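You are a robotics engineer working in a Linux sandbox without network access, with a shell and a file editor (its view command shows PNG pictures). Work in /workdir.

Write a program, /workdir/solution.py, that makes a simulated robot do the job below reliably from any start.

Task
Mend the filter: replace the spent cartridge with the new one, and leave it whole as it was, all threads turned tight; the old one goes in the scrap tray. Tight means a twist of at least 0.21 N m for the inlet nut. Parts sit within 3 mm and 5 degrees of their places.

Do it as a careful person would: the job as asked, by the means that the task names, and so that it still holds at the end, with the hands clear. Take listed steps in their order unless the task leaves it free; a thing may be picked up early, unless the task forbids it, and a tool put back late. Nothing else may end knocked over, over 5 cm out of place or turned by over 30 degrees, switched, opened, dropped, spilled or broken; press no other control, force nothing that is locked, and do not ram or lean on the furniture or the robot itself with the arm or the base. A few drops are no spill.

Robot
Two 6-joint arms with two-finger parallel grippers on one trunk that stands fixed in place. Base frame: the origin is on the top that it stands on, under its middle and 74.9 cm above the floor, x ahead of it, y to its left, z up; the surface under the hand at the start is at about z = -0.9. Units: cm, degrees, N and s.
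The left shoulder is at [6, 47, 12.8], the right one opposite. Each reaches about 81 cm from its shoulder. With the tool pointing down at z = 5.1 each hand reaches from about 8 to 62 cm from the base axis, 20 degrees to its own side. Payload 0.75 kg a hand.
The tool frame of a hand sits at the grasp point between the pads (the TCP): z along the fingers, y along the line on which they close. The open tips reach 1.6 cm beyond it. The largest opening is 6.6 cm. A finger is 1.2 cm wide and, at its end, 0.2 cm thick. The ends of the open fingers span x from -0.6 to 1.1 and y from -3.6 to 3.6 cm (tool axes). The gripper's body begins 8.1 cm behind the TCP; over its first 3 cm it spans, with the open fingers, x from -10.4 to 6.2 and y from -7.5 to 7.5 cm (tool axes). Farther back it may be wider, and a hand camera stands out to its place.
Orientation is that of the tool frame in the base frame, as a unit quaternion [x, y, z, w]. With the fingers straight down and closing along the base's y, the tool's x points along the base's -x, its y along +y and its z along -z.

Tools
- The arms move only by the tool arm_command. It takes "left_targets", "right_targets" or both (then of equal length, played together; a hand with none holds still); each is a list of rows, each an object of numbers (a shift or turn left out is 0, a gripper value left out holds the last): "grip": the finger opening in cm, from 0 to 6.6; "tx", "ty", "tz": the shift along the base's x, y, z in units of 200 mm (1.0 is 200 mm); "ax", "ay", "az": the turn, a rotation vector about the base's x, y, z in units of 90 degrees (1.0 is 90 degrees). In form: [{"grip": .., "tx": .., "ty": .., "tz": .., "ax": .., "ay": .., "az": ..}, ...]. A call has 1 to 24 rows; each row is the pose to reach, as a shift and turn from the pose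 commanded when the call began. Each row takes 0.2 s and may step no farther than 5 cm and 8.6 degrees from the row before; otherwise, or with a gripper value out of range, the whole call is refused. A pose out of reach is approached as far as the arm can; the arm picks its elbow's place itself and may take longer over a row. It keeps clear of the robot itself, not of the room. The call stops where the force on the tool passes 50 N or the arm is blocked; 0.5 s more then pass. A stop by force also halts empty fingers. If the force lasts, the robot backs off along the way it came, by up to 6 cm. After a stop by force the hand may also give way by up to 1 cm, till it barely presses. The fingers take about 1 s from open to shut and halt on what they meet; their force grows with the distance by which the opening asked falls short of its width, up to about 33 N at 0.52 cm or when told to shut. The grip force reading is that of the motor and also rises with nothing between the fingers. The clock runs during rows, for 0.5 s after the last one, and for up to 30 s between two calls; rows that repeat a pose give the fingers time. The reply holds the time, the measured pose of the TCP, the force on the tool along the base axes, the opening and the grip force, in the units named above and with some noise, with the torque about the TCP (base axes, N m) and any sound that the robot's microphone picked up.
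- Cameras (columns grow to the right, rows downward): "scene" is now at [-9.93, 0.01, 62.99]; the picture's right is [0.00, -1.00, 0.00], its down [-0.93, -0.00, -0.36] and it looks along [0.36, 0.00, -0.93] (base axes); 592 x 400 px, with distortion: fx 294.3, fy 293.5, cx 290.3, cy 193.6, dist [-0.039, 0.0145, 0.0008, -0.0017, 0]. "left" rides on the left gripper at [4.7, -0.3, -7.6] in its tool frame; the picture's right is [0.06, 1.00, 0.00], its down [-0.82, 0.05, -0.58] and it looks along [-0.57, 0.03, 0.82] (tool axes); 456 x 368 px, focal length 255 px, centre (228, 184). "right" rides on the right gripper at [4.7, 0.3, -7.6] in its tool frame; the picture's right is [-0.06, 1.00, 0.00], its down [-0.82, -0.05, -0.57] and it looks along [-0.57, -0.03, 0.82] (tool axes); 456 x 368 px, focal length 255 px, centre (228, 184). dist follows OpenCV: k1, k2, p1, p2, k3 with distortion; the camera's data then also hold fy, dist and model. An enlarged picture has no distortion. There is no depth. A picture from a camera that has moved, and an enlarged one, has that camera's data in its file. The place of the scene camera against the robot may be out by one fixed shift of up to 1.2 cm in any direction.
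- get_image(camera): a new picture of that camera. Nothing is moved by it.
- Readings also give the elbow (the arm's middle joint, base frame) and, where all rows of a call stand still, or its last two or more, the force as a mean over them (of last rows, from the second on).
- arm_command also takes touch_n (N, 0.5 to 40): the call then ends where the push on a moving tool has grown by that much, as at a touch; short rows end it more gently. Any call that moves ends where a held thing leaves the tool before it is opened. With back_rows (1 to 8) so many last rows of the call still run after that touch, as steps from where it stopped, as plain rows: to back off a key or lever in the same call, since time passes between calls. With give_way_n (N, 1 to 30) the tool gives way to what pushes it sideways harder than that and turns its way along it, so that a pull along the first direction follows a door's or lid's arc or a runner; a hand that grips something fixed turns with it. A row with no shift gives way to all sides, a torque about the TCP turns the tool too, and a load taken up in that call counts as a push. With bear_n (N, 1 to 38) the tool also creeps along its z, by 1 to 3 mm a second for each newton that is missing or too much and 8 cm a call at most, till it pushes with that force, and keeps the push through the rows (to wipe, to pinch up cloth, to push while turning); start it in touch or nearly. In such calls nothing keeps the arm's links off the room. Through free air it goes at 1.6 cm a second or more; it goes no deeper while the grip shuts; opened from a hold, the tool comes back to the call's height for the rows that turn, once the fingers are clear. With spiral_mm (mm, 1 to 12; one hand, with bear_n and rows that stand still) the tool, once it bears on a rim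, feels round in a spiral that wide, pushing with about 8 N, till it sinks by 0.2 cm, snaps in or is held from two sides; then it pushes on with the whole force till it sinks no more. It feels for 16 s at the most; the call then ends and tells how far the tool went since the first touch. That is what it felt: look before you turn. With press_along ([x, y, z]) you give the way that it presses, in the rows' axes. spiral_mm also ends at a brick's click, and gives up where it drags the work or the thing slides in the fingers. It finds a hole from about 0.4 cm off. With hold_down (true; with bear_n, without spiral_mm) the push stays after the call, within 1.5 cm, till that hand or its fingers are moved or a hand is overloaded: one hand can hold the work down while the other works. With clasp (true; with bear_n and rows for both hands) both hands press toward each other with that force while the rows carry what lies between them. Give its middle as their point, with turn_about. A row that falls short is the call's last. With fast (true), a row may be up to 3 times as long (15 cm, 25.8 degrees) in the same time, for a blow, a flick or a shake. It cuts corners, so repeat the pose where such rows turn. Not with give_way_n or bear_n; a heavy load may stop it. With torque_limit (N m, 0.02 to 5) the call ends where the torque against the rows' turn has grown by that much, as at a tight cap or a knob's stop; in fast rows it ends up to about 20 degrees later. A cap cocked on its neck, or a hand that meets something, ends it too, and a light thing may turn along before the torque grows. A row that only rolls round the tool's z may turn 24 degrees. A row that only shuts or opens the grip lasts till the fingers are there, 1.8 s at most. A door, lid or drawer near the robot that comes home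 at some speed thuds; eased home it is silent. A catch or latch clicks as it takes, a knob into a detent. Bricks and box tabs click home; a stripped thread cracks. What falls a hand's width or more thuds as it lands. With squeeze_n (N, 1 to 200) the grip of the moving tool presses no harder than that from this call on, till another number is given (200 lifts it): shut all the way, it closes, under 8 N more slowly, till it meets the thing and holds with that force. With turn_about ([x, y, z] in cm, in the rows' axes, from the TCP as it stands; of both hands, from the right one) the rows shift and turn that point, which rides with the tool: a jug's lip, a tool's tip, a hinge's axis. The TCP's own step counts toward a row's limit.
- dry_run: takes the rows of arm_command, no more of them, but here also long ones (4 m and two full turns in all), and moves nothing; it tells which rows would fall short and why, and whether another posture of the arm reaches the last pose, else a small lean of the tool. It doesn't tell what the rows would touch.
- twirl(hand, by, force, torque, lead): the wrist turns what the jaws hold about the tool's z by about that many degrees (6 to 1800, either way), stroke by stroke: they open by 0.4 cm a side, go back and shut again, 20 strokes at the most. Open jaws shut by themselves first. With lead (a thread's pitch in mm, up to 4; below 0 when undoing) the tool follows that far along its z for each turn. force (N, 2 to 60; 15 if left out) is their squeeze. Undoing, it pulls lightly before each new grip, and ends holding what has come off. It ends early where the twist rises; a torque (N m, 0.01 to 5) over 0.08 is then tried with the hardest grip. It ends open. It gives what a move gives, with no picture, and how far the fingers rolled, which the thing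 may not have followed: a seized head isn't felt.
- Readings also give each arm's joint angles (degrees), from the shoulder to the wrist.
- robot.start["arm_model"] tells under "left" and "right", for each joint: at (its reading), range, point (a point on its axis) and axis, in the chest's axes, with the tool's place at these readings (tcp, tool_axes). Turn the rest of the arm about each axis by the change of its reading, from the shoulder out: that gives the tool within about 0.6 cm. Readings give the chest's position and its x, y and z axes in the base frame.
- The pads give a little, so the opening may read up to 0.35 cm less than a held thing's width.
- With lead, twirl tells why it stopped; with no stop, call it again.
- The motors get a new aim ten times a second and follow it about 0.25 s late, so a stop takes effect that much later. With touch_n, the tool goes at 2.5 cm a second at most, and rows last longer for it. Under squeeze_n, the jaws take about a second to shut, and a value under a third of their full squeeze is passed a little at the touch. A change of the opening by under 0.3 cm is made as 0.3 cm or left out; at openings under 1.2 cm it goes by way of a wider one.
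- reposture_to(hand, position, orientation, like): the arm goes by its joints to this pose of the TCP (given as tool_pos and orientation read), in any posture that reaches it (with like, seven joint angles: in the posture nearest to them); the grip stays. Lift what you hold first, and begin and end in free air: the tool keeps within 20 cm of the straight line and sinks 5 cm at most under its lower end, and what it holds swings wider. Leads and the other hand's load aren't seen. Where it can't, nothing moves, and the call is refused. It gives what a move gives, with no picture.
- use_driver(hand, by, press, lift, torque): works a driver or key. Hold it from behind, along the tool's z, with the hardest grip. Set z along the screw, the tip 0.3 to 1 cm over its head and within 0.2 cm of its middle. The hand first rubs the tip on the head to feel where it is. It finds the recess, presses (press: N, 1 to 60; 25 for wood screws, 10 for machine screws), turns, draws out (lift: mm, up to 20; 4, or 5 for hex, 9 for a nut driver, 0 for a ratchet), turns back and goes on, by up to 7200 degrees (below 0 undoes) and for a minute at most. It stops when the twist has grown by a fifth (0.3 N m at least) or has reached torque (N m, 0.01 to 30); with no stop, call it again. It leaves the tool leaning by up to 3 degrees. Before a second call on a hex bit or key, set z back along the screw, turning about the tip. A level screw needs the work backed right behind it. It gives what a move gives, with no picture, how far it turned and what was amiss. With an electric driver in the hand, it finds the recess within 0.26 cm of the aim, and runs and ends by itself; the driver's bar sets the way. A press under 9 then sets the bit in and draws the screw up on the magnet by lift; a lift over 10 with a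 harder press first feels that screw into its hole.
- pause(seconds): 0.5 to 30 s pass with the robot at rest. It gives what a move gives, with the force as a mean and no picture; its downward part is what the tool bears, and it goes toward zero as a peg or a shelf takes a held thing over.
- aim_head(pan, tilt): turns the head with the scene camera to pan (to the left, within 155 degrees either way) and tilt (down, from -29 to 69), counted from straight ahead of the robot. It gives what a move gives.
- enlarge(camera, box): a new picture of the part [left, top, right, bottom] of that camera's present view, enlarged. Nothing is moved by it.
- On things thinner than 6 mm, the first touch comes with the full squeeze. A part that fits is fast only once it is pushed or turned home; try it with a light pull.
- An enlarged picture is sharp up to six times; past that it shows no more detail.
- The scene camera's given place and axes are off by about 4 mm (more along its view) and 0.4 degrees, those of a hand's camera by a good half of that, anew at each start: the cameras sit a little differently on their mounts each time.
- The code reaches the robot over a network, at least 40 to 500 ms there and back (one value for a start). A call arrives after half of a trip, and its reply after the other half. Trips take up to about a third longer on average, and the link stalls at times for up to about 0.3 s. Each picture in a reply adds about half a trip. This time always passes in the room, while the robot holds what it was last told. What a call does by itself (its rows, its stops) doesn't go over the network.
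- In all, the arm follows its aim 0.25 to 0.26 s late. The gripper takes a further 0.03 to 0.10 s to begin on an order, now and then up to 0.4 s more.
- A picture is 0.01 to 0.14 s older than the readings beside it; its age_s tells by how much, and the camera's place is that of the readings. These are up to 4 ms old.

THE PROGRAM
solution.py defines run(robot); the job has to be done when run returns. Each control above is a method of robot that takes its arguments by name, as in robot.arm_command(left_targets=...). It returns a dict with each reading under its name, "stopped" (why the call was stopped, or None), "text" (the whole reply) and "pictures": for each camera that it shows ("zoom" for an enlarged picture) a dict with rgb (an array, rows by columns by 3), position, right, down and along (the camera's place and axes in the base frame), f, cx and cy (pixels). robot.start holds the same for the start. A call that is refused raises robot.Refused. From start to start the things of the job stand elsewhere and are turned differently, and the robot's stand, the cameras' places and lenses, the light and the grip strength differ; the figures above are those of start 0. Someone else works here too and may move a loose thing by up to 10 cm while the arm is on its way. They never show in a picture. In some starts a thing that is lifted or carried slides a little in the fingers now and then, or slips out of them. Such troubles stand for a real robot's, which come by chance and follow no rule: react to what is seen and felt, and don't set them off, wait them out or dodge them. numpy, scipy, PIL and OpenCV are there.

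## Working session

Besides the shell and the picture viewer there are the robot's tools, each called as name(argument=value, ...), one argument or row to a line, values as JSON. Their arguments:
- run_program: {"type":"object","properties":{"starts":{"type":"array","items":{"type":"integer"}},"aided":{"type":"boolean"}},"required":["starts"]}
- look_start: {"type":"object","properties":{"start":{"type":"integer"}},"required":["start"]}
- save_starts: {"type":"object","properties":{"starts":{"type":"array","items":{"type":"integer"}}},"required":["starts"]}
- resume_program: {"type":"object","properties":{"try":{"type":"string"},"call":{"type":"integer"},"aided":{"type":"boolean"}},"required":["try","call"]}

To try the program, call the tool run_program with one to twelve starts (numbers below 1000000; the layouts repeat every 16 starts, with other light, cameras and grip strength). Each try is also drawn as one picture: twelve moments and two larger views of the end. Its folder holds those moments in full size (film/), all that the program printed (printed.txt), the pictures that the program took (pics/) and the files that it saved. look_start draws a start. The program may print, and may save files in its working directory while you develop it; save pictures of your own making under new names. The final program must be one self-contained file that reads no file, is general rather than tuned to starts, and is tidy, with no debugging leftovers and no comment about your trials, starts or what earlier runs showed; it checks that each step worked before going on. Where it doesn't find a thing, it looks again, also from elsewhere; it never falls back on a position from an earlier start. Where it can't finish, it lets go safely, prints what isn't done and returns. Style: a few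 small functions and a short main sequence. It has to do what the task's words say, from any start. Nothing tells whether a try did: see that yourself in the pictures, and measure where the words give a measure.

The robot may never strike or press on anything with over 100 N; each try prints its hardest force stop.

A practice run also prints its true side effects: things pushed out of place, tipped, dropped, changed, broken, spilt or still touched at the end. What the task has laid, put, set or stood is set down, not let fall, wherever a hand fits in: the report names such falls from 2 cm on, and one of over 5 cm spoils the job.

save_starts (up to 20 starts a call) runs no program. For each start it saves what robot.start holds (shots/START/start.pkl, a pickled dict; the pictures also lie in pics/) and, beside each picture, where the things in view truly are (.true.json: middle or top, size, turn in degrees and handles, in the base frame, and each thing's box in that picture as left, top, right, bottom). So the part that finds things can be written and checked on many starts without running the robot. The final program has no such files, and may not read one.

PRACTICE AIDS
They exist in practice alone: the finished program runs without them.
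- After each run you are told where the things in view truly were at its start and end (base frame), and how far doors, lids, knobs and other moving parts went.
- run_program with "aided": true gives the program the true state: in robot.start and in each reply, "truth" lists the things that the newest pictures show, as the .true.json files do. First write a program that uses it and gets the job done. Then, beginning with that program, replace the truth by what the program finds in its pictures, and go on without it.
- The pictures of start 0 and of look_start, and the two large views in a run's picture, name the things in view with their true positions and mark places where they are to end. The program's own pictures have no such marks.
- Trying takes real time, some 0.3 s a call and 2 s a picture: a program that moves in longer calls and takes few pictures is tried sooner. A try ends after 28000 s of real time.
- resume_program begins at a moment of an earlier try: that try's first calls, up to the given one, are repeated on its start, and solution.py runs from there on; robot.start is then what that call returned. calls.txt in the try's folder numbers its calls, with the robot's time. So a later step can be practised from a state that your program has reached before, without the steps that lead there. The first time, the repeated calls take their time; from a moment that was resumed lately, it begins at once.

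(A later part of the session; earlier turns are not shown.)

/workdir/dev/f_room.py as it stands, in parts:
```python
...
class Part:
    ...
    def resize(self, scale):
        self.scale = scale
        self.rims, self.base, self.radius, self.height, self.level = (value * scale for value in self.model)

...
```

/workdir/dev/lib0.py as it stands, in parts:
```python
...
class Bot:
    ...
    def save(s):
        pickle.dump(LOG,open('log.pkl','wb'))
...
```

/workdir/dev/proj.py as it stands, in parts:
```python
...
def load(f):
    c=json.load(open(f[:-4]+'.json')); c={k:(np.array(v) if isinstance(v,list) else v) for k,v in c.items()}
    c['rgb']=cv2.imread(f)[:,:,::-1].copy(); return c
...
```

run_program(
  starts=[2000,2001,2002,2003,2004,2005,2006,2007,2008,2009,2010,2011],
)

```text
start 2000: the program ran to its end; ended at 1102 s after 565 calls; force stops 0; side effects: none; picture: runs/046_start2000/film.png
truly, at the start (base frame, cm): new cartridge middle [9.6, -3.0, 0.9], turned 155.0 degrees; filter housing middle [9.9, 11.0, 7.5], turned -100.0 degrees; inlet nut middle [9.9, 11.0, 13.3], turned -94.0 degrees; scrap top [1.1, -23.0, -0.5], turned -100.0 degrees
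truly, at the end (base frame, cm): filter housing middle [10.0, 11.0, 7.5], turned -100.0 degrees; inlet nut middle [9.9, 11.0, 13.2], turned 55.0 degrees; spent cartridge middle [1.0, -22.8, 1.3], turned -130.0 degrees; scrap top [1.1, -23.0, -0.5], turned -100.0 degrees
The filter is mended.

start 2001: the program ran to its end; ended at 942 s after 530 calls; force stops 0; side effects: none; picture: runs/046_start2001/film.png
truly, at the start (base frame, cm): new cartridge middle [8.6, -9.6, 1.2], turned -152.0 degrees; filter housing middle [17.4, 9.0, 7.8], turned -94.0 degrees; inlet nut middle [17.4, 9.0, 13.7], turned 126.0 degrees; scrap top [12.1, -25.8, -0.2], turned -94.0 degrees; leaflet middle [44.8, 6.5, 13.4], turned -114.0 degrees; scrap tray middle [12.1, -25.8, 1.1], turned -94.0 degrees
truly, at the end (base frame, cm): filter housing middle [17.4, 8.9, 7.8], turned -95.0 degrees; inlet nut middle [17.4, 9.0, 13.4], turned -160.0 degrees; spent cartridge middle [11.8, -25.3, 1.6], turned -138.0 degrees; scrap top [12.1, -25.8, -0.2], turned -94.0 degrees; scrap tray middle [12.1, -25.8, 1.1], turned -94.0 degrees
The filter is mended.

start 2002: the program ran to its end; ended at 959 s after 555 calls; force stops 0; side effects: none; picture: runs/046_start2002/film.png
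truly, at the start (base frame, cm): new cartridge middle [9.3, -7.4, 1.3], turned -179.0 degrees; filter housing middle [12.4, 10.3, 8.2], turned -90.0 degrees; inlet nut middle [12.4, 10.3, 14.2], turned -90.0 degrees; scrap top [9.2, -24.6, -0.2], turned -90.0 degrees; leaflet middle [33.6, 14.0, 13.4], turned -75.0 degrees; scrap tray middle [9.2, -24.6, 1.2], turned -90.0 degrees
truly, at the end (base frame, cm): filter housing middle [12.4, 10.3, 8.2], turned -75.0 degrees; inlet nut middle [12.4, 10.3, 14.2], turned 142.0 degrees; spent cartridge middle [8.4, -24.5, 1.7], turned -150.0 degrees; scrap top [9.2, -24.6, -0.2], turned -90.0 degrees; leaflet middle [33.6, 14.0, 13.4], turned -75.0 degrees; scrap tray middle [9.2, -24.6, 1.2], turned -90.0 degrees
The filter is mended.

start 2003: the program ran to its end; ended at 1212 s after 703 calls; force stops 1, the hardest at 50 N; side effects: none; picture: runs/046_start2003/film.png
truly, at the start (base frame, cm): new cartridge middle [16.7, -8.2, 1.0], turned 142.0 degrees; filter housing middle [14.4, 8.7, 7.7], turned -99.0 degrees; inlet nut middle [14.4, 8.7, 13.5], turned 56.0 degrees; scrap top [5.8, -25.4, -0.5], turned -99.0 degrees; leaflet middle [44.2, 17.0, 11.6], turned -104.0 degrees; scrap tray middle [5.8, -25.4, 0.8], turned -99.0 degrees
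truly, at the end (base frame, cm): filter housing middle [14.5, 8.7, 7.7], turned 20.0 degrees; inlet nut middle [14.4, 8.7, 13.4], turned -39.0 degrees; spent cartridge middle [6.1, -25.2, 1.3], turned -136.0 degrees; scrap top [5.8, -25.1, -0.5], turned -99.0 degrees; leaflet middle [44.2, 17.0, 11.6], turned -104.0 degrees; scrap tray middle [5.8, -25.1, 0.8], turned -99.0 degrees
The filter is mended.

start 2004: the program ran to its end; ended at 1023 s after 576 calls; force stops 0; side effects: none; picture: runs/046_start2004/film.png
truly, at the start (base frame, cm): new cartridge middle [8.3, -9.4, 1.8], turned 59.0 degrees; filter housing middle [10.7, 9.0, 8.7], turned -96.0 degrees; inlet nut middle [10.7, 9.0, 14.9], turned -139.0 degrees; scrap top [4.3, -25.5, 0.4], turned -96.0 degrees; leaflet middle [35.3, -0.8, 13.3], turned -84.0 degrees; scrap tray middle [4.3, -25.5, 1.8], turned -96.0 degrees
truly, at the end (base frame, cm): filter housing middle [10.7, 9.0, 8.7], turned -80.0 degrees; inlet nut middle [10.7, 9.0, 14.6], turned 110.0 degrees; spent cartridge middle [4.6, -24.9, 2.2], turned -132.0 degrees; scrap top [4.3, -25.5, 0.4], turned -96.0 degrees; scrap tray middle [4.3, -25.5, 1.8], turned -96.0 degrees
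The filter is mended.

start 2005: the program ran to its end; ended at 957 s after 544 calls; force stops 0; side effects: none; picture: runs/046_start2005/film.png
truly, at the start (base frame, cm): new cartridge middle [27.8, 7.3, 0.9], turned -83.0 degrees; filter housing middle [19.8, 11.9, 7.6], turned -93.0 degrees; inlet nut middle [19.8, 11.9, 13.7], turned 64.0 degrees; scrap top [15.2, -22.9, -0.6], turned -93.0 degrees; leaflet middle [43.9, -2.3, 11.5], turned -89.0 degrees; scrap tray middle [15.2, -22.9, 0.7], turned -93.0 degrees
truly, at the end (base frame, cm): new cartridge middle [19.8, 11.9, 5.8], turned -106.0 degrees; filter housing middle [19.8, 11.9, 7.6], turned -93.0 degrees; inlet nut middle [19.8, 11.9, 13.5], turned -47.0 degrees; spent cartridge middle [14.1, -23.1, 1.3], turned -139.0 degrees; scrap top [15.2, -22.7, -0.6], turned -92.0 degrees; scrap tray middle [15.2, -22.7, 0.7], turned -92.0 degrees
The filter is mended.

start 2006: the program ran to its end; ended at 1146 s after 653 calls; force stops 0; side effects: none; picture: runs/046_start2006/film.png
truly, at the start (base frame, cm): new cartridge middle [12.8, -8.5, 1.2], turned -123.0 degrees; filter housing middle [12.6, 12.6, 8.2], turned -100.0 degrees; inlet nut middle [12.6, 12.6, 14.5], turned -37.0 degrees; scrap top [3.7, -21.4, -0.3], turned -100.0 degrees; leaflet middle [39.3, 14.1, 12.4], turned -118.0 degrees
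truly, at the end (base frame, cm): filter housing middle [12.6, 12.6, 8.2], turned -101.0 degrees; inlet nut middle [12.6, 12.6, 14.2], turned -43.0 degrees; spent cartridge middle [3.5, -20.7, 1.6], turned -132.0 degrees; scrap top [3.7, -21.4, -0.3], turned -100.0 degrees; leaflet middle [39.3, 14.1, 12.4], turned -118.0 degrees; scrap tray middle [3.7, -21.4, 1.0], turned -100.0 degrees
The filter is mended.

start 2007: the program ran to its end; ended at 1054 s after 612 calls; force stops 0; side effects: none; picture: runs/046_start2007/film.png
truly, at the start (base frame, cm): new cartridge middle [23.7, 7.1, 1.7], turned -136.0 degrees; filter housing middle [13.4, 8.3, 8.6], turned -78.0 degrees; inlet nut middle [13.4, 8.3, 14.6], turned 46.0 degrees; scrap top [22.2, -12.8, 0.3], turned -163.0 degrees; leaflet middle [45.1, 18.4, 13.7], turned -73.0 degrees
truly, at the end (base frame, cm): new cartridge middle [13.3, 8.3, 6.8], turned 166.0 degrees; filter housing middle [13.4, 8.4, 8.6], turned 14.0 degrees; inlet nut middle [13.4, 8.3, 14.5], turned -3.0 degrees; spent cartridge middle [22.1, -11.9, 2.1], turned -95.0 degrees; scrap top [22.2, -12.7, 0.3], turned -163.0 degrees; leaflet middle [45.1, 18.4, 13.7], turned -73.0 degrees; scrap tray middle [22.2, -12.7, 1.5], turned -163.0 degrees
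The filter is mended.

start 2008: the program ran to its end; ended at 960 s after 568 calls; force stops 0; side effects: none; picture: runs/046_start2008/film.png
truly, at the start (base frame, cm): new cartridge middle [17.5, 6.9, 1.8], turned -60.0 degrees; filter housing middle [13.8, -11.4, 8.8], turned 100.0 degrees; inlet nut middle [13.8, -11.4, 14.8], turned 40.0 degrees; scrap top [10.4, 23.6, 0.4], turned 100.0 degrees; scrap tray middle [10.4, 23.6, 1.7], turned 100.0 degrees
truly, at the end (base frame, cm): filter housing middle [13.8, -11.4, 8.8], turned 100.0 degrees; inlet nut middle [13.8, -11.4, 14.7], turned -72.0 degrees; spent cartridge middle [10.6, 22.8, 2.2], turned 60.0 degrees; scrap top [10.4, 23.6, 0.4], turned 100.0 degrees; scrap tray middle [10.4, 23.6, 1.7], turned 100.0 degrees
The filter is mended.

start 2009: the program ran to its end; ended at 1277 s after 656 calls; force stops 0; side effects: none; picture: runs/046_start2009/film.png
truly, at the start (base frame, cm): new cartridge middle [5.6, -9.0, 0.9], turned -131.0 degrees; filter housing middle [8.6, 4.4, 7.5], turned -93.0 degrees; inlet nut middle [8.6, 4.4, 13.3], turned 14.0 degrees; scrap top [1.7, -23.3, -0.5], turned -102.0 degrees; leaflet middle [24.5, -1.5, 11.6], turned -100.0 degrees; scrap tray middle [1.7, -23.3, 0.7], turned -102.0 degrees
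truly, at the end (base frame, cm): filter housing middle [8.6, 4.4, 7.5], turned -107.0 degrees; inlet nut middle [8.6, 4.4, 13.2], turned -58.0 degrees; spent cartridge middle [1.7, -22.4, 1.3], turned -35.0 degrees; scrap top [1.7, -23.3, -0.5], turned -102.0 degrees
The filter is mended.

start 2010: the program ran to its end; ended at 1150 s after 627 calls; force stops 0; side effects: none; picture: runs/046_start2010/film.png
truly, at the start (base frame, cm): new cartridge middle [11.0, 4.1, 1.1], turned 127.0 degrees; filter housing middle [20.3, 10.6, 7.7], turned -96.0 degrees; inlet nut middle [20.3, 10.6, 13.4], turned 51.0 degrees; scrap top [7.6, -17.1, -0.2], turned 76.0 degrees; leaflet middle [39.9, -4.1, 12.5], turned -98.0 degrees; scrap tray middle [7.6, -17.1, 1.1], turned 76.0 degrees
truly, at the end (base frame, cm): filter housing middle [20.3, 10.5, 7.7], turned 87.0 degrees; inlet nut middle [20.3, 10.6, 13.3], turned -39.0 degrees; spent cartridge middle [8.2, -16.9, 1.5], turned -115.0 degrees; scrap top [7.6, -17.1, -0.2], turned 76.0 degrees
The filter is mended.

start 2011: the program ran to its end; ended at 947 s after 573 calls; force stops 0; side effects: none; picture: runs/046_start2011/film.png
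truly, at the start (base frame, cm): new cartridge middle [15.0, -9.3, 1.2], turned 27.0 degrees; filter housing middle [11.9, 10.8, 7.9], turned -85.0 degrees; inlet nut middle [11.9, 10.8, 13.8], turned 128.0 degrees; scrap top [12.2, -24.3, -0.2], turned -85.0 degrees; leaflet middle [35.8, 9.7, 12.8], turned -75.0 degrees; scrap tray middle [12.2, -24.3, 1.1], turned -85.0 degrees
truly, at the end (base frame, cm): filter housing middle [12.0, 10.8, 7.9], turned -84.0 degrees; inlet nut middle [11.9, 10.8, 13.7], turned 170.0 degrees; spent cartridge middle [12.1, -24.0, 1.6], turned -153.0 degrees; scrap top [12.2, -24.3, -0.2], turned -85.0 degrees; scrap tray middle [12.2, -24.3, 1.1], turned -85.0 degrees; leaflet middle [35.8, 9.7, 12.8], turned -75.0 degrees
The filter is mended.
```

```bash
cd /workdir/runs/046_start2003; ls; head -5 calls.txt; grep -n -i -e stop -e force calls.txt | cut -c1-220 | head -20
```

```text
calls.txt
film
film.png
pics
printed.txt
solution.py
1 5.4 s arm_command
2 6.3 s reposture_to
3 11.8 s arm_command
4 12.8 s reposture_to
5 14.3 s aim_head
```

View /workdir/runs/046_start2003/film.png

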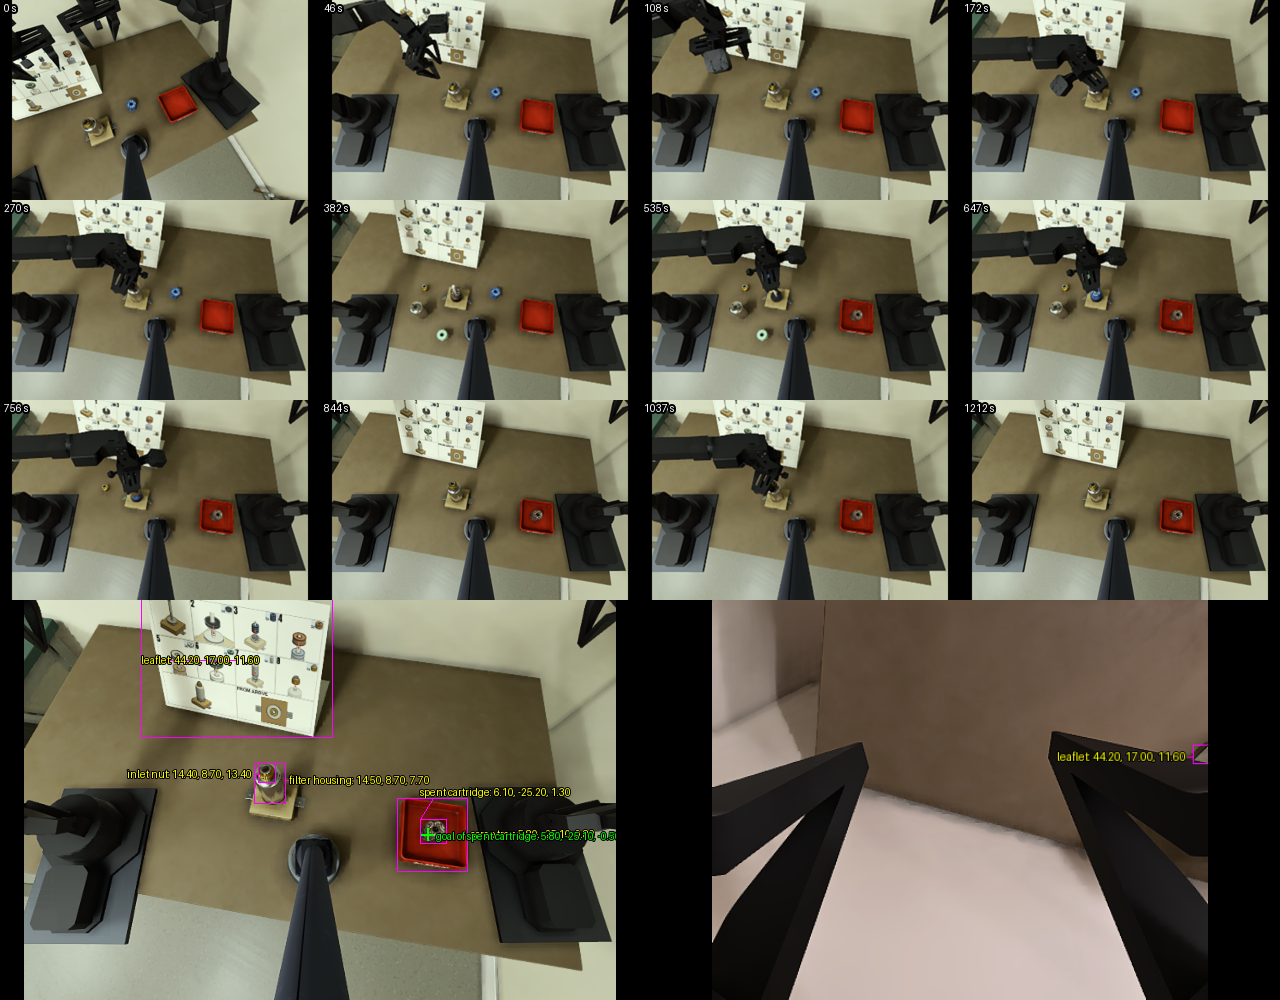

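```bash
cd /workdir/runs/046_start2003; awk '{k=substr($4,1,3); if(k==p){n++}else{if(p!="")printf "%s%s ",(p=="arm"?"a":p=="enl"?"E":p=="get"?"G":p=="aim"?"\n["s"@"t"]H":p),(n>1?n:""); p=k;n=1;s=$1;t=$2}}END{print ""}' calls.txt; ls pics | wc -l; ls pics | tail -60 | tr '\n' ' '; awk 'NF>4' calls.txt | head
```

```text
a rep a rep 
[5@14.3]H G E 
[8@16.1]H G a E a E a2 E a2 E a E a E a E a E a2 E a2 E a2 E a E a 
[40@99.9]H G 
[42@101.5]H G E a2 E a12 E a12 E a16 E a9 E a10 E a12 E a16 E a3 E a9 E a 
[157@306.3]H G E2 a E a3 E a2 E a9 E a 
[181@343.3]H G E3 a E a3 E a2 E a9 E a 
[206@382.4]H G E4 a E a E a E a2 E a2 E a2 E a E a E a E a E a E a E a E a6 E a20 E a 
[270@507.4]H G E5 a E a5 E a2 E a52 E a3 E a2 
[347@614.7]H G E4 a E a4 E a2 E a21 E a34 E a2 
[422@717.6]H G E3 a E a3 E a2 E a40 E a2 
[479@793.0]H G E2 a E a3 E a3 E a14 
[507@841.8]H G E 
[510@843.5]H G E a2 E a14 
[530@883.4]H G E 
[533@885.2]H G E a2 E a16 E a2 E a21 E a17 E a11 E a17 E a17 E a14 E a11 E a11 E a12 E a2 
[701@1211.9]H G 
248
524_zoom.json 524_zoom.png 528_scene.json 528_scene.png 529_zoom.json 529_zoom.png 530_zoom.json 530_zoom.png 532_zoom.json 532_zoom.png 536_zoom.json 536_zoom.png 540_zoom.json 540_zoom.png 557_scene.json 557_scene.png 558_zoom.json 558_zoom.png 560_scene.json 560_scene.png 561_zoom.json 561_zoom.png 564_zoom.json 564_zoom.png 580_scene.json 580_scene.png 581_zoom.json 581_zoom.png 583_scene.json 583_scene.png 584_zoom.json 584_zoom.png 587_zoom.json 587_zoom.png 604_zoom.json 604_zoom.png 607_zoom.json 607_zoom.png 630_zoom.json 630_zoom.png 649_zoom.json 649_zoom.png 661_zoom.json 661_zoom.png 680_zoom.json 680_zoom.png 699_zoom.json 699_zoom.png 714_zoom.json 714_zoom.png 727_zoom.json 727_zoom.png 739_zoom.json 739_zoom.png 752_zoom.json 752_zoom.png 756_scene.json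 756_scene.png 757_zoom.json 757_zoom.png 
```

```bash
cd /workdir/runs/046_start2003; awk '$1>=486&&$1<=556{printf "%s:%s(%.1f) ",$1,substr($4,1,3),$2-t} {t=$2}' calls.txt; python3 - <<'EOF'
from PIL import Image
n=[536,540,558,564,581,587,604,607]
im=Image.new('RGB',(4*340,2*275))
for i,k in enumerate(n):
    im.paste(Image.open(f'pics/{k}_zoom.png').resize((340,275)),(i%4*340,i//4*275))
im.save('/workdir/pics/m.png')
EOF
```

```text
486:arm(1.4) 487:arm(2.3) 488:enl(0.1) 489:arm(1.9) 490:arm(5.6) 491:arm(2.1) 492:enl(0.1) 493:arm(2.5) 494:arm(1.7) 495:arm(1.4) 496:arm(1.3) 497:arm(1.3) 498:arm(1.3) 499:arm(1.3) 500:arm(0.8) 501:arm(2.5) 502:arm(1.2) 503:arm(1.3) 504:arm(1.9) 505:arm(5.9) 506:arm(2.9) 507:aim(1.1) 508:get(0.2) 509:enl(0.2) 510:aim(1.3) 511:get(0.2) 512:enl(0.2) 513:arm(6.2) 514:arm(4.0) 515:enl(0.2) 516:arm(2.0) 517:arm(1.7) 518:arm(1.6) 519:arm(1.7) 520:arm(1.7) 521:arm(1.6) 522:arm(1.7) 523:arm(1.6) 524:arm(1.7) 525:arm(1.4) 526:arm(2.6) 527:arm(1.7) 528:arm(1.8) 529:arm(5.1) 530:aim(1.2) 531:get(0.1) 532:enl(0.3) 533:aim(1.4) 534:get(0.1) 535:enl(0.4) 536:arm(6.2) 537:arm(4.1) 538:enl(0.2) 539:arm(2.0) 540:arm(1.7) 541:arm(1.7) 542:arm(1.7) 543:arm(1.7) 544:arm(1.6) 545:arm(1.7) 546:arm(1.6) 547:arm(1.7) 548:arm(1.5) 549:arm(4.8) 550:arm(1.4) 551:arm(1.3) 552:arm(1.3) 553:arm(1.2) 554:arm(2.3) 555:enl(0.1) 556:arm(1.5) 
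```

View /workdir/pics/m.png

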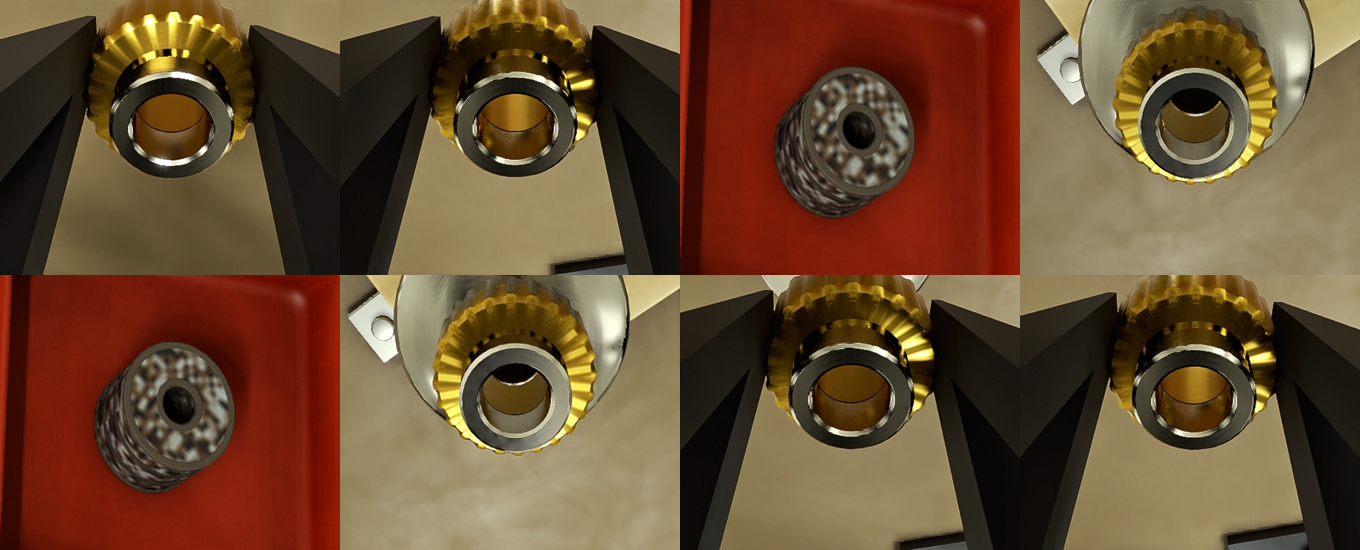

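```bash
cd /workdir; cat > solution.py <<'EOF'
def run(robot):
    s=robot.start
    print(s["stopped"]); print({k:s[k] for k in s if k.startswith("left_") and "elbow" not in k})
    print([l for l in s["text"].split("\n") if "heard" in l or "reach" in l])
    print([(t["name"],t.get("centre"),t.get("yaw"),t.get("tilt")) for t in s.get("truth",[]) if "nut" in t["name"]])
EOF
```

```text
(no output)
```

resume_program(
  try="046_start2003",
  call=502,
  aided=true,
)

```text
start 2003: the program ran to its end; ended at 829 s after 0 calls; force stops 1, the hardest at 50 N; side effects: sf nut is still touched; picture: runs/047_start2003/film.png
truly, at the start (base frame, cm): new cartridge middle [16.7, -8.2, 1.0], turned 142.0 degrees; filter housing middle [14.4, 8.7, 7.7], turned -99.0 degrees; inlet nut middle [14.4, 8.7, 13.5], turned 56.0 degrees; scrap top [5.8, -25.4, -0.5], turned -99.0 degrees; leaflet middle [44.2, 17.0, 11.6], turned -104.0 degrees; scrap tray middle [5.8, -25.4, 0.8], turned -99.0 degrees
truly, at the end (base frame, cm): filter housing middle [14.5, 8.7, 7.7], turned -99.0 degrees; inlet nut middle [14.5, 8.7, 14.3], turned -33.0 degrees; spent cartridge middle [6.1, -25.2, 1.3], turned -136.0 degrees; scrap top [5.8, -25.1, -0.5], turned -99.0 degrees; leaflet middle [44.2, 17.0, 11.6], turned -104.0 degrees; scrap tray middle [5.8, -25.1, 0.8], turned -99.0 degrees
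stopped in row 3 (left hand): the force on the tool passed its limit at 50 N (the readings are from after the stop); the commanded pose is now the measured one
{'left_tool_pos': [14.5, 9.08, 15.07], 'left_orientation': [-0.311, 0.95, 0.006, -0.017], 'left_force': [-0.2, -1.8, 1.5], 'left_torque': [0.22, 0.04, -0.06], 'left_grip_width': 2.85, 'left_gripper_force': 32.8, 'left_joint angles': [76.3, 7.4, 0.0, 95.6, 2.1, 77.5, 112.1]}
[]
[('inlet nut', [14.5, 8.7, 14.3], -33.0, 1)]
```

resume_program(
  try="046_start2003",
  call=526,
  aided=true,
)

```text
start 2003: the program ran to its end; ended at 874 s after 0 calls; force stops 1, the hardest at 50 N; side effects: none; picture: runs/048_start2003/film.png
truly, at the start (base frame, cm): new cartridge middle [16.7, -8.2, 1.0], turned 142.0 degrees; filter housing middle [14.4, 8.7, 7.7], turned -99.0 degrees; inlet nut middle [14.4, 8.7, 13.5], turned 56.0 degrees; scrap top [5.8, -25.4, -0.5], turned -99.0 degrees; leaflet middle [44.2, 17.0, 11.6], turned -104.0 degrees; scrap tray middle [5.8, -25.4, 0.8], turned -99.0 degrees
truly, at the end (base frame, cm): filter housing middle [14.5, 8.7, 7.7], turned -99.0 degrees; inlet nut middle [14.4, 8.7, 14.2], turned -77.0 degrees; spent cartridge middle [6.1, -25.2, 1.3], turned -136.0 degrees; scrap top [5.8, -25.1, -0.5], turned -99.0 degrees; leaflet middle [44.2, 17.0, 11.6], turned -104.0 degrees; scrap tray middle [5.8, -25.1, 0.8], turned -99.0 degrees
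stopped in row 8 (left hand): the held thing left the tool; the commanded pose is now the measured one
{'left_tool_pos': [16.64, 10.26, 14.91], 'left_orientation': [0.9, 0.434, 0.008, -0.033], 'left_force': [0.8, -1.2, -0.2], 'left_torque': [-0.09, 0.05, -0.05], 'left_grip_width': 0.0, 'left_gripper_force': 22.4, 'left_joint angles': [74.0, 8.6, 0.0, 94.4, -0.3, 80.9, -54.5]}
[]
[('inlet nut', [14.4, 8.7, 14.2], -77.0, 0)]
```

```bash
cd /workdir; cp dev/final_v1.py solution.py
```

```text
(no output)
```

```bash
cd /workdir; cat > solution.py <<'EOF'
def run(robot):
    s=robot.start
    print(s["stopped"],[s[k] for k in s if k.startswith("left_") and "elbow" not in k])
EOF
python3 - <<'EOF'
import json,glob
for k in (48,52,65,78,564,587):
    for f in glob.glob(f'/workdir/runs/046_start2003/pics/{k:03d}_zoom.json'):
        d=json.load(open(f)); print(k,{a:d[a] for a in d if a in('position','along')})
EOF
```

```text
78 {'position': [18.34, 5.69, 21.77], 'along': [-0.4315, 0.425, -0.7958]}
564 {'position': [17.87, 5.87, 27.48], 'along': [-0.3959, 0.4363, -0.808]}
587 {'position': [18.29, 5.85, 26.84], 'along': [-0.4487, 0.4263, -0.7854]}
```

resume_program(
  try="046_start2003",
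  call=501,
)

```text
start 2003: the program ran to its end; ended at 828 s after 0 calls; force stops 0; side effects: sf nut is still touched; picture: runs/049_start2003/film.png
truly, at the start (base frame, cm): new cartridge middle [16.7, -8.2, 1.0], turned 142.0 degrees; filter housing middle [14.4, 8.7, 7.7], turned -99.0 degrees; inlet nut middle [14.4, 8.7, 13.5], turned 56.0 degrees; scrap top [5.8, -25.4, -0.5], turned -99.0 degrees; leaflet middle [44.2, 17.0, 11.6], turned -104.0 degrees; scrap tray middle [5.8, -25.4, 0.8], turned -99.0 degrees
truly, at the end (base frame, cm): filter housing middle [14.5, 8.7, 7.7], turned -99.0 degrees; inlet nut middle [14.5, 8.5, 14.4], turned -36.0 degrees; spent cartridge middle [6.1, -25.2, 1.3], turned -136.0 degrees; scrap top [5.8, -25.1, -0.5], turned -99.0 degrees; leaflet middle [44.2, 17.0, 11.6], turned -104.0 degrees; scrap tray middle [5.8, -25.1, 0.8], turned -99.0 degrees
None [[14.61, 8.96, 15.09], [-0.316, 0.949, 0.003, -0.016], [-1.8, 2.1, 8.9], [-0.16, -0.07, 0.02], 2.82, 32.8, [76.3, 7.5, 0.0, 95.5, 1.9, 77.2, 112.6]]
```

resume_program(
  try="046_start2003",
  call=525,
)

```text
start 2003: the program ran to its end; ended at 871 s after 0 calls; force stops 1, the hardest at 50 N; side effects: sf nut is still touched; picture: runs/050_start2003/film.png
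truly, at the start (base frame, cm): new cartridge middle [16.7, -8.2, 1.0], turned 142.0 degrees; filter housing middle [14.4, 8.7, 7.7], turned -99.0 degrees; inlet nut middle [14.4, 8.7, 13.5], turned 56.0 degrees; scrap top [5.8, -25.4, -0.5], turned -99.0 degrees; leaflet middle [44.2, 17.0, 11.6], turned -104.0 degrees; scrap tray middle [5.8, -25.4, 0.8], turned -99.0 degrees
truly, at the end (base frame, cm): filter housing middle [14.5, 8.7, 7.7], turned -99.0 degrees; inlet nut middle [14.4, 8.7, 14.2], turned -34.0 degrees; spent cartridge middle [6.1, -25.2, 1.3], turned -136.0 degrees; scrap top [5.8, -25.1, -0.5], turned -99.0 degrees; leaflet middle [44.2, 17.0, 11.6], turned -104.0 degrees; scrap tray middle [5.8, -25.1, 0.8], turned -99.0 degrees
None [[14.55, 9.18, 14.93], [0.911, -0.412, -0.018, -0.005], [-0.4, 1.0, 2.3], [-0.56, 0.35, 2.52], [0.13, -0.09, 0.0], 2.85, 33.0, [76.6, 8.2, 0.0, 94.9, 1.3, 78.7, -152.4]]
```

```bash
cd /workdir; cp dev/final_v1.py solution.py
```

```text
(no output)
```

```bash
cd /workdir/runs; python3 - <<'EOF'
import glob,pickle,numpy as np
np.set_printoptions(precision=2,suppress=True,linewidth=200)
for f in sorted(glob.glob('0[2-4]*_start*/log.pkl')):
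    try: s,log=pickle.load(open(f,'rb'))
    except Exception as e: continue
    for i,(n,kw,r) in enumerate(log):
        st=r.get('stopped') or ''
        if 'held thing' in st or 'force on' in st:
            h='left' if 'left hand' in st else 'right'
            p=log[i-1][2]; rows=kw.get(h+'_targets')
            if not rows or not isinstance(p,dict): continue
            last=rows[-1]
            print(f.split('/')[0],i+1,st[8:17],'OUT' if 'held' in st else 'FORCE',len(rows),'tz %.1f az %.0f'%(last.get('tz',0)*20,last.get('az',0)*90),p[h+'_tool_pos'],np.array(r[h+'_tool_pos'])-p[h+'_tool_pos'],p[h+'_joint angles'][-1],r[h+'_joint angles'][-1],p[h+'_grip_width'],r[h+'_grip_width'])
EOF
```

```text
027_start34 590 in row 9  OUT 21 tz 0.0 az -60 [13.18, 10.32, 15.73] [1.83 1.2  0.15] -149.4 -36.0 2.94 0.0
027_start34 841 in row 7  OUT 24 tz 8.7 az 122 [-0.82, 17.63, 6.5] [ 7.54 -1.58  8.76] 0.6 3.2 3.03 0.0
028_start44 325 in row 5  OUT 11 tz 7.2 az 0 [4.67, 9.24, 9.35] [0.02 0.01 4.84] 2.9 2.9 4.22 1.15
028_start46 70 in row 8  OUT 17 tz 0.9 az -121 [11.21, -8.78, 14.58] [0.81 1.18 0.34] 126.2 172.5 2.66 0.0
028_start46 109 in row 9  OUT 21 tz 0.0 az 60 [11.86, -9.4, 14.75] [ 1.71 -1.16 -0.03] -172.4 -54.6 2.86 0.0
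028_start46 152 in row 9  OUT 21 tz 0.0 az 60 [11.84, -9.45, 14.37] [ 1.66 -1.47 -0.13] -168.9 -51.6 2.87 0.0
028_start46 192 in row 9  OUT 21 tz -0.0 az 60 [11.88, -9.41, 14.75] [ 1.44 -1.35 -0.04] -170.5 -48.2 2.85 0.0Traceback (most recent call last):
  File "<stdin>", line 13, in <module>
KeyError: 'right_tool_pos'
```

```bash
cd /workdir/runs; python3 - <<'EOF'
import glob,pickle,numpy as np
from scipy.spatial.transform import Rotation as Ro
np.set_printoptions(precision=2,suppress=True,linewidth=200)
def yaw(q):
    R=Ro.from_quat(q).as_matrix(); return round(np.degrees(np.arctan2(-R[1,0],-R[0,0])))
for f in sorted(glob.glob('0[2-4]*_start*/log.pkl')):
    try: s,log=pickle.load(open(f,'rb'))
    except Exception as e: continue
    p=None
    for i,(n,kw,r) in enumerate(log):
        st=r.get('stopped') or ''
        if 'held thing' in st or 'force on' in st:
            h='left' if 'left hand' in st else 'right'
            rows=kw.get(h+'_targets')
            if rows and p:
                last=rows[-1]
                print(f.split('/')[0],i+1,h[0],st[8:17],'OUT' if 'held' in st else 'FORCE',len(rows),'tz %.1f az %.0f'%(last.get('tz',0)*20,last.get('az',0)*90),p[h+'_tool_pos'],np.array(r[h+'_tool_pos'])-p[h+'_tool_pos'],p[h+'_joint angles'][-1],r[h+'_joint angles'][-1],'motor',yaw(p[h+'_orientation']),yaw(r[h+'_orientation']),p[h+'_grip_width'],r[h+'_grip_width'])
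        if 'left_tool_pos' in r: p=r
EOF
ls -d 029* 030* 031*; diff 028_start46/solution.py $(ls -d 030* | head -1)/solution.py | head -90 | cut -c1-170
```

```text
027_start34 590 l in row 9  OUT 21 tz 0.0 az -60 [13.18, 10.32, 15.73] [1.83 1.2  0.15] -149.4 -36.0 motor 129 -116 2.94 0.0
027_start34 841 l in row 7  OUT 24 tz 8.7 az 122 [-0.82, 17.63, 6.5] [ 7.54 -1.58  8.76] 0.6 3.2 motor -107 -89 3.03 0.0
028_start44 325 r in row 5  OUT 11 tz 7.2 az 0 [4.67, 9.24, 9.35] [0.02 0.01 4.84] 2.9 2.9 motor 88 88 4.22 1.15
028_start46 70 r in row 8  OUT 17 tz 0.9 az -121 [11.21, -8.78, 14.58] [0.81 1.18 0.34] 126.2 172.5 motor -47 -95 2.66 0.0
028_start46 109 r in row 9  OUT 21 tz 0.0 az 60 [11.86, -9.4, 14.75] [ 1.71 -1.16 -0.03] -172.4 -54.6 motor -110 131 2.86 0.0
028_start46 152 r in row 9  OUT 21 tz 0.0 az 60 [11.84, -9.45, 14.37] [ 1.66 -1.47 -0.13] -168.9 -51.6 motor -113 128 2.87 0.0
028_start46 192 r in row 9  OUT 21 tz -0.0 az 60 [11.88, -9.41, 14.75] [ 1.44 -1.35 -0.04] -170.5 -48.2 motor -112 126 2.85 0.0
028_start46 220 r in row 5  OUT 17 tz 0.1 az 121 [11.62, -9.5, 13.8] [0.22 0.06 0.12] -121.8 -151.9 motor -161 -131 4.73 4.5
028_start46 259 r in row 9  OUT 21 tz -0.0 az 60 [11.85, -9.45, 14.76] [ 1.72 -0.96  0.04] -169.0 -53.2 motor -113 131 2.85 0.0
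028_start46 297 r in row 9  OUT 21 tz 0.0 az 60 [11.89, -9.37, 14.64] [ 1.39 -1.47  0.01] -168.1 -49.1 motor -114 127 2.85 0.0
029_start60 378 l in row 4  FORCE 5 tz -4.7 az -2 [10.44, 2.44, 2.91] [0.01 0.03 0.01] -80.4 -80.3 motor -141 -140 4.1 4.1
029_start60 379 l in row 3  FORCE 24 tz 22.2 az 52 [10.45, 2.47, 2.92] [-0.05  0.21  0.3 ] -80.3 -81.4 motor -140 -139 4.1 4.1
032_start80 429 l in row 7  OUT 7 tz 4.2 az 0 [-1.86, 21.39, 1.35] [0.04 0.1  3.21] 3.4 2.4 motor -107 -107 2.78 0.0
032_start80 459 l in row 3  FORCE 3 tz -0.3 az -0 [10.0, 10.42, 15.47] [-0.04  0.11 -0.34] 151.7 151.4 motor 67 67 2.78 2.78
036_start86 118 l in row 15 OUT 24 tz -8.0 az -130 [13.38, 13.51, 19.73] [-6.09  5.23 -3.94] 150.0 86.9 motor 72 0 2.96 0.0
036_start93 225 r in row 4  OUT 11 tz 8.7 az -0 [13.1, 5.72, 9.35] [-0.01 -0.08  3.96] 4.8 5.1 motor 78 78 4.05 1.08
036_start93 305 l in row 5  OUT 16 tz 9.7 az -7 [21.51, -5.06, 5.86] [-0.29  4.5   6.07] 0.2 0.3 motor -74 -73 4.05 0.0
036_start95 543 l in row 5  OUT 5 tz 2.1 az 1 [18.8, 25.99, 9.63] [0.07 0.05 2.06] -3.6 -3.2 motor -66 -65 4.95 0.0
039_start34 136 l in row 2  OUT 13 tz -11.1 az -44 [6.61, 13.38, 16.18] [-0.16  0.14 -0.09] 28.8 22.5 motor -63 -70 2.94 0.0
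039_start95 123 l in row 5  OUT 8 tz 3.0 az 0 [15.16, 9.54, 15.81] [ 0.02 -0.03  2.26] 147.0 147.0 motor 68 69 2.84 0.0
039_start95 143 l in row 10 OUT 21 tz 0.0 az -60 [15.15, 9.52, 15.06] [1.71 1.66 0.12] -152.8 -18.2 motor 128 -95 2.81 0.0
040_start106 421 l in row 6  OUT 8 tz 4.3 az -0 [8.09, 21.61, 1.32] [ 0.   -0.02  2.61] 2.7 2.7 motor -81 -81 2.76 1.77
040_start107 296 l in row 5  OUT 5 tz 2.7 az 0 [14.8, -9.8, 3.92] [-0.03 -0.04  2.66] -0.6 -1.0 motor -84 -84 4.08 0.0
040_start108 180 l in row 8  OUT 8 tz 3.0 az 0 [5.91, 9.07, 15.05] [0.05 0.04 3.31] 151.6 151.3 motor 59 59 2.9 0.0
041_start137 481 l in row 7  OUT 8 tz 4.2 az -0 [1.73, 19.49, 1.07] [ 0.03 -0.06  2.91] 1.7 1.7 motor -94 -94 2.81 0.0
029_start50
029_start56
029_start60
029_start62
030_start60
031_start57
031_start60
031_start76
206c206
<             push, lag = felt[-1] - np.min(felt[-4:], 0)
---
>             push, lag = felt[-1] - np.maximum(np.min(felt[-4:], 0), [-np.inf, -0.2])
226c226
<         step[5] = to - self.pose[3]
---
>         step[5] = (self.pose[3] - to) * np.sign(self.axes[5] @ self.tool[1][:, 2])
481c481
<     def __init__(self, name, rims, radius, height, level, depth, tilts=(0,), colour=None):
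---
>     def __init__(self, name, rims, radius, height, level, depth, slack, tilts=(0,), colour=None):
484a485
>         self.slack = slack                        # how far it may slide in the fingers
631,635c632,636
<         self.nut = Part("inlet nut", SPIGOT, 1.5, 2.42, 15.35, 0.25, colour=yellowness)
<         self.housing = Part("housing", DOME, 2.53, 8.9, 12.85, 1.7)
<         self.pile = Part("pile of rings", DISC + [(2.1, -3.9)], 2.1, 3.9, 12.2, 1.8)
<         self.spent = Part("spent cartridge", DISC + [(2.1, -3.55)], 2.1, 3.55, 8.3, 0.9, (0, 12, 24, 36))
<         self.new = Part("new cartridge", DISC + [(2.1, -3.55)], 2.1, 3.55, 8.3, 0.9, (0, 12, 24, 36), blueness)
---
>         self.nut = Part("inlet nut", SPIGOT, 1.5, 2.42, 15.35, 0.45, 0.35, colour=yellowness)
>         self.housing = Part("housing", DOME, 2.53, 8.9, 12.85, 1.7, 1.2)
>         self.pile = Part("pile of rings", DISC + [(2.1, -3.9)], 2.1, 3.9, 12.2, 1.8, 0.35)
>         self.spent = Part("spent cartridge", DISC + [(2.1, -3.55)], 2.1, 3.55, 8.3, 0.9, None, (0, 12, 24, 36))
>         self.new = Part("new cartridge", DISC + [(2.1, -3.55)], 2.1, 3.55, 8.3, 0.9, 0.8, (0, 12, 24, 36), blueness)
678c679,681
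<             if quality > (SEEN if guess is part.top else 1.5 * SEEN):
---
>             if guess is part.top and quality > SEEN:
>                 return top
>             if quality > 1.5 * SEEN and (not self.worker or room.distance(picture.level(top, height), [part, "tray"]) > -0.5):
686c689,693
<         if top is not None and (part.top is None or norm(picture.level(top, part.top[2]) - part.top) > 0.9):
---
>         if top is None:
>             return False
>         if self.room.on_rod(top):
>             part.top = np.r_[self.room.rod[:2], max(top[2], part.seat[2])]
>         elif part.top is None or norm(picture.level(top, part.top[2]) - part.top) > 0.9:
689c696
<         return top is not None
---
>         return True
876c883
<         if part is self.spent or self.look_in_hand(arm) < 0.35:
---
>         if not part.slack or self.look_in_hand(arm) < part.slack:
1143a1151,1166
> def _run(robot):
>     import re
>     job=Job(robot); arm=job.arms[0]
>     for a in job.arms: a.start_out()
>     robot.aim_head(pan=0,tilt=69)
>     rnd=np.random.default_rng(1); out=[]
>     while len(out)<260:
>         r=rnd.uniform(36,70); z=rnd.uniform(1,26); roll=rnd.uniform(-150,150) if len(out)%2 else rnd.uniform(-50,50); tilt=rnd.choice([0,0,12,24,36])
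>         poses=np.array([[6+r*np.cos(a),47+r*np.sin(a),z,roll,tilt,0] for a in np.radians(np.r_[-60,np.linspace(-78,-108,22)])])
>         R=arm.axes_at(poses); w=poses[0,:3]-20*R[0,:,2]
>         if norm(w-arm.shoulder)>58.5: continue
>         poses=np.vstack([(poses[:1]+arm.home)/2,poses]); R=arm.axes_at(poses)
>         rows=[dict(zip(("tx","ty","tz","ax","ay","az"),np.r_[(p[:3]-arm.aim[0])/20,turn_of(Q@arm.aim[1].T)/90].tolist())) for p,Q in zip(poses,R)]
>         t=robot.dry_run(left_targets=rows)['text']
>         out.append((poses,t))
>     pickle.dump(out,open('dry.pkl','wb'))
```

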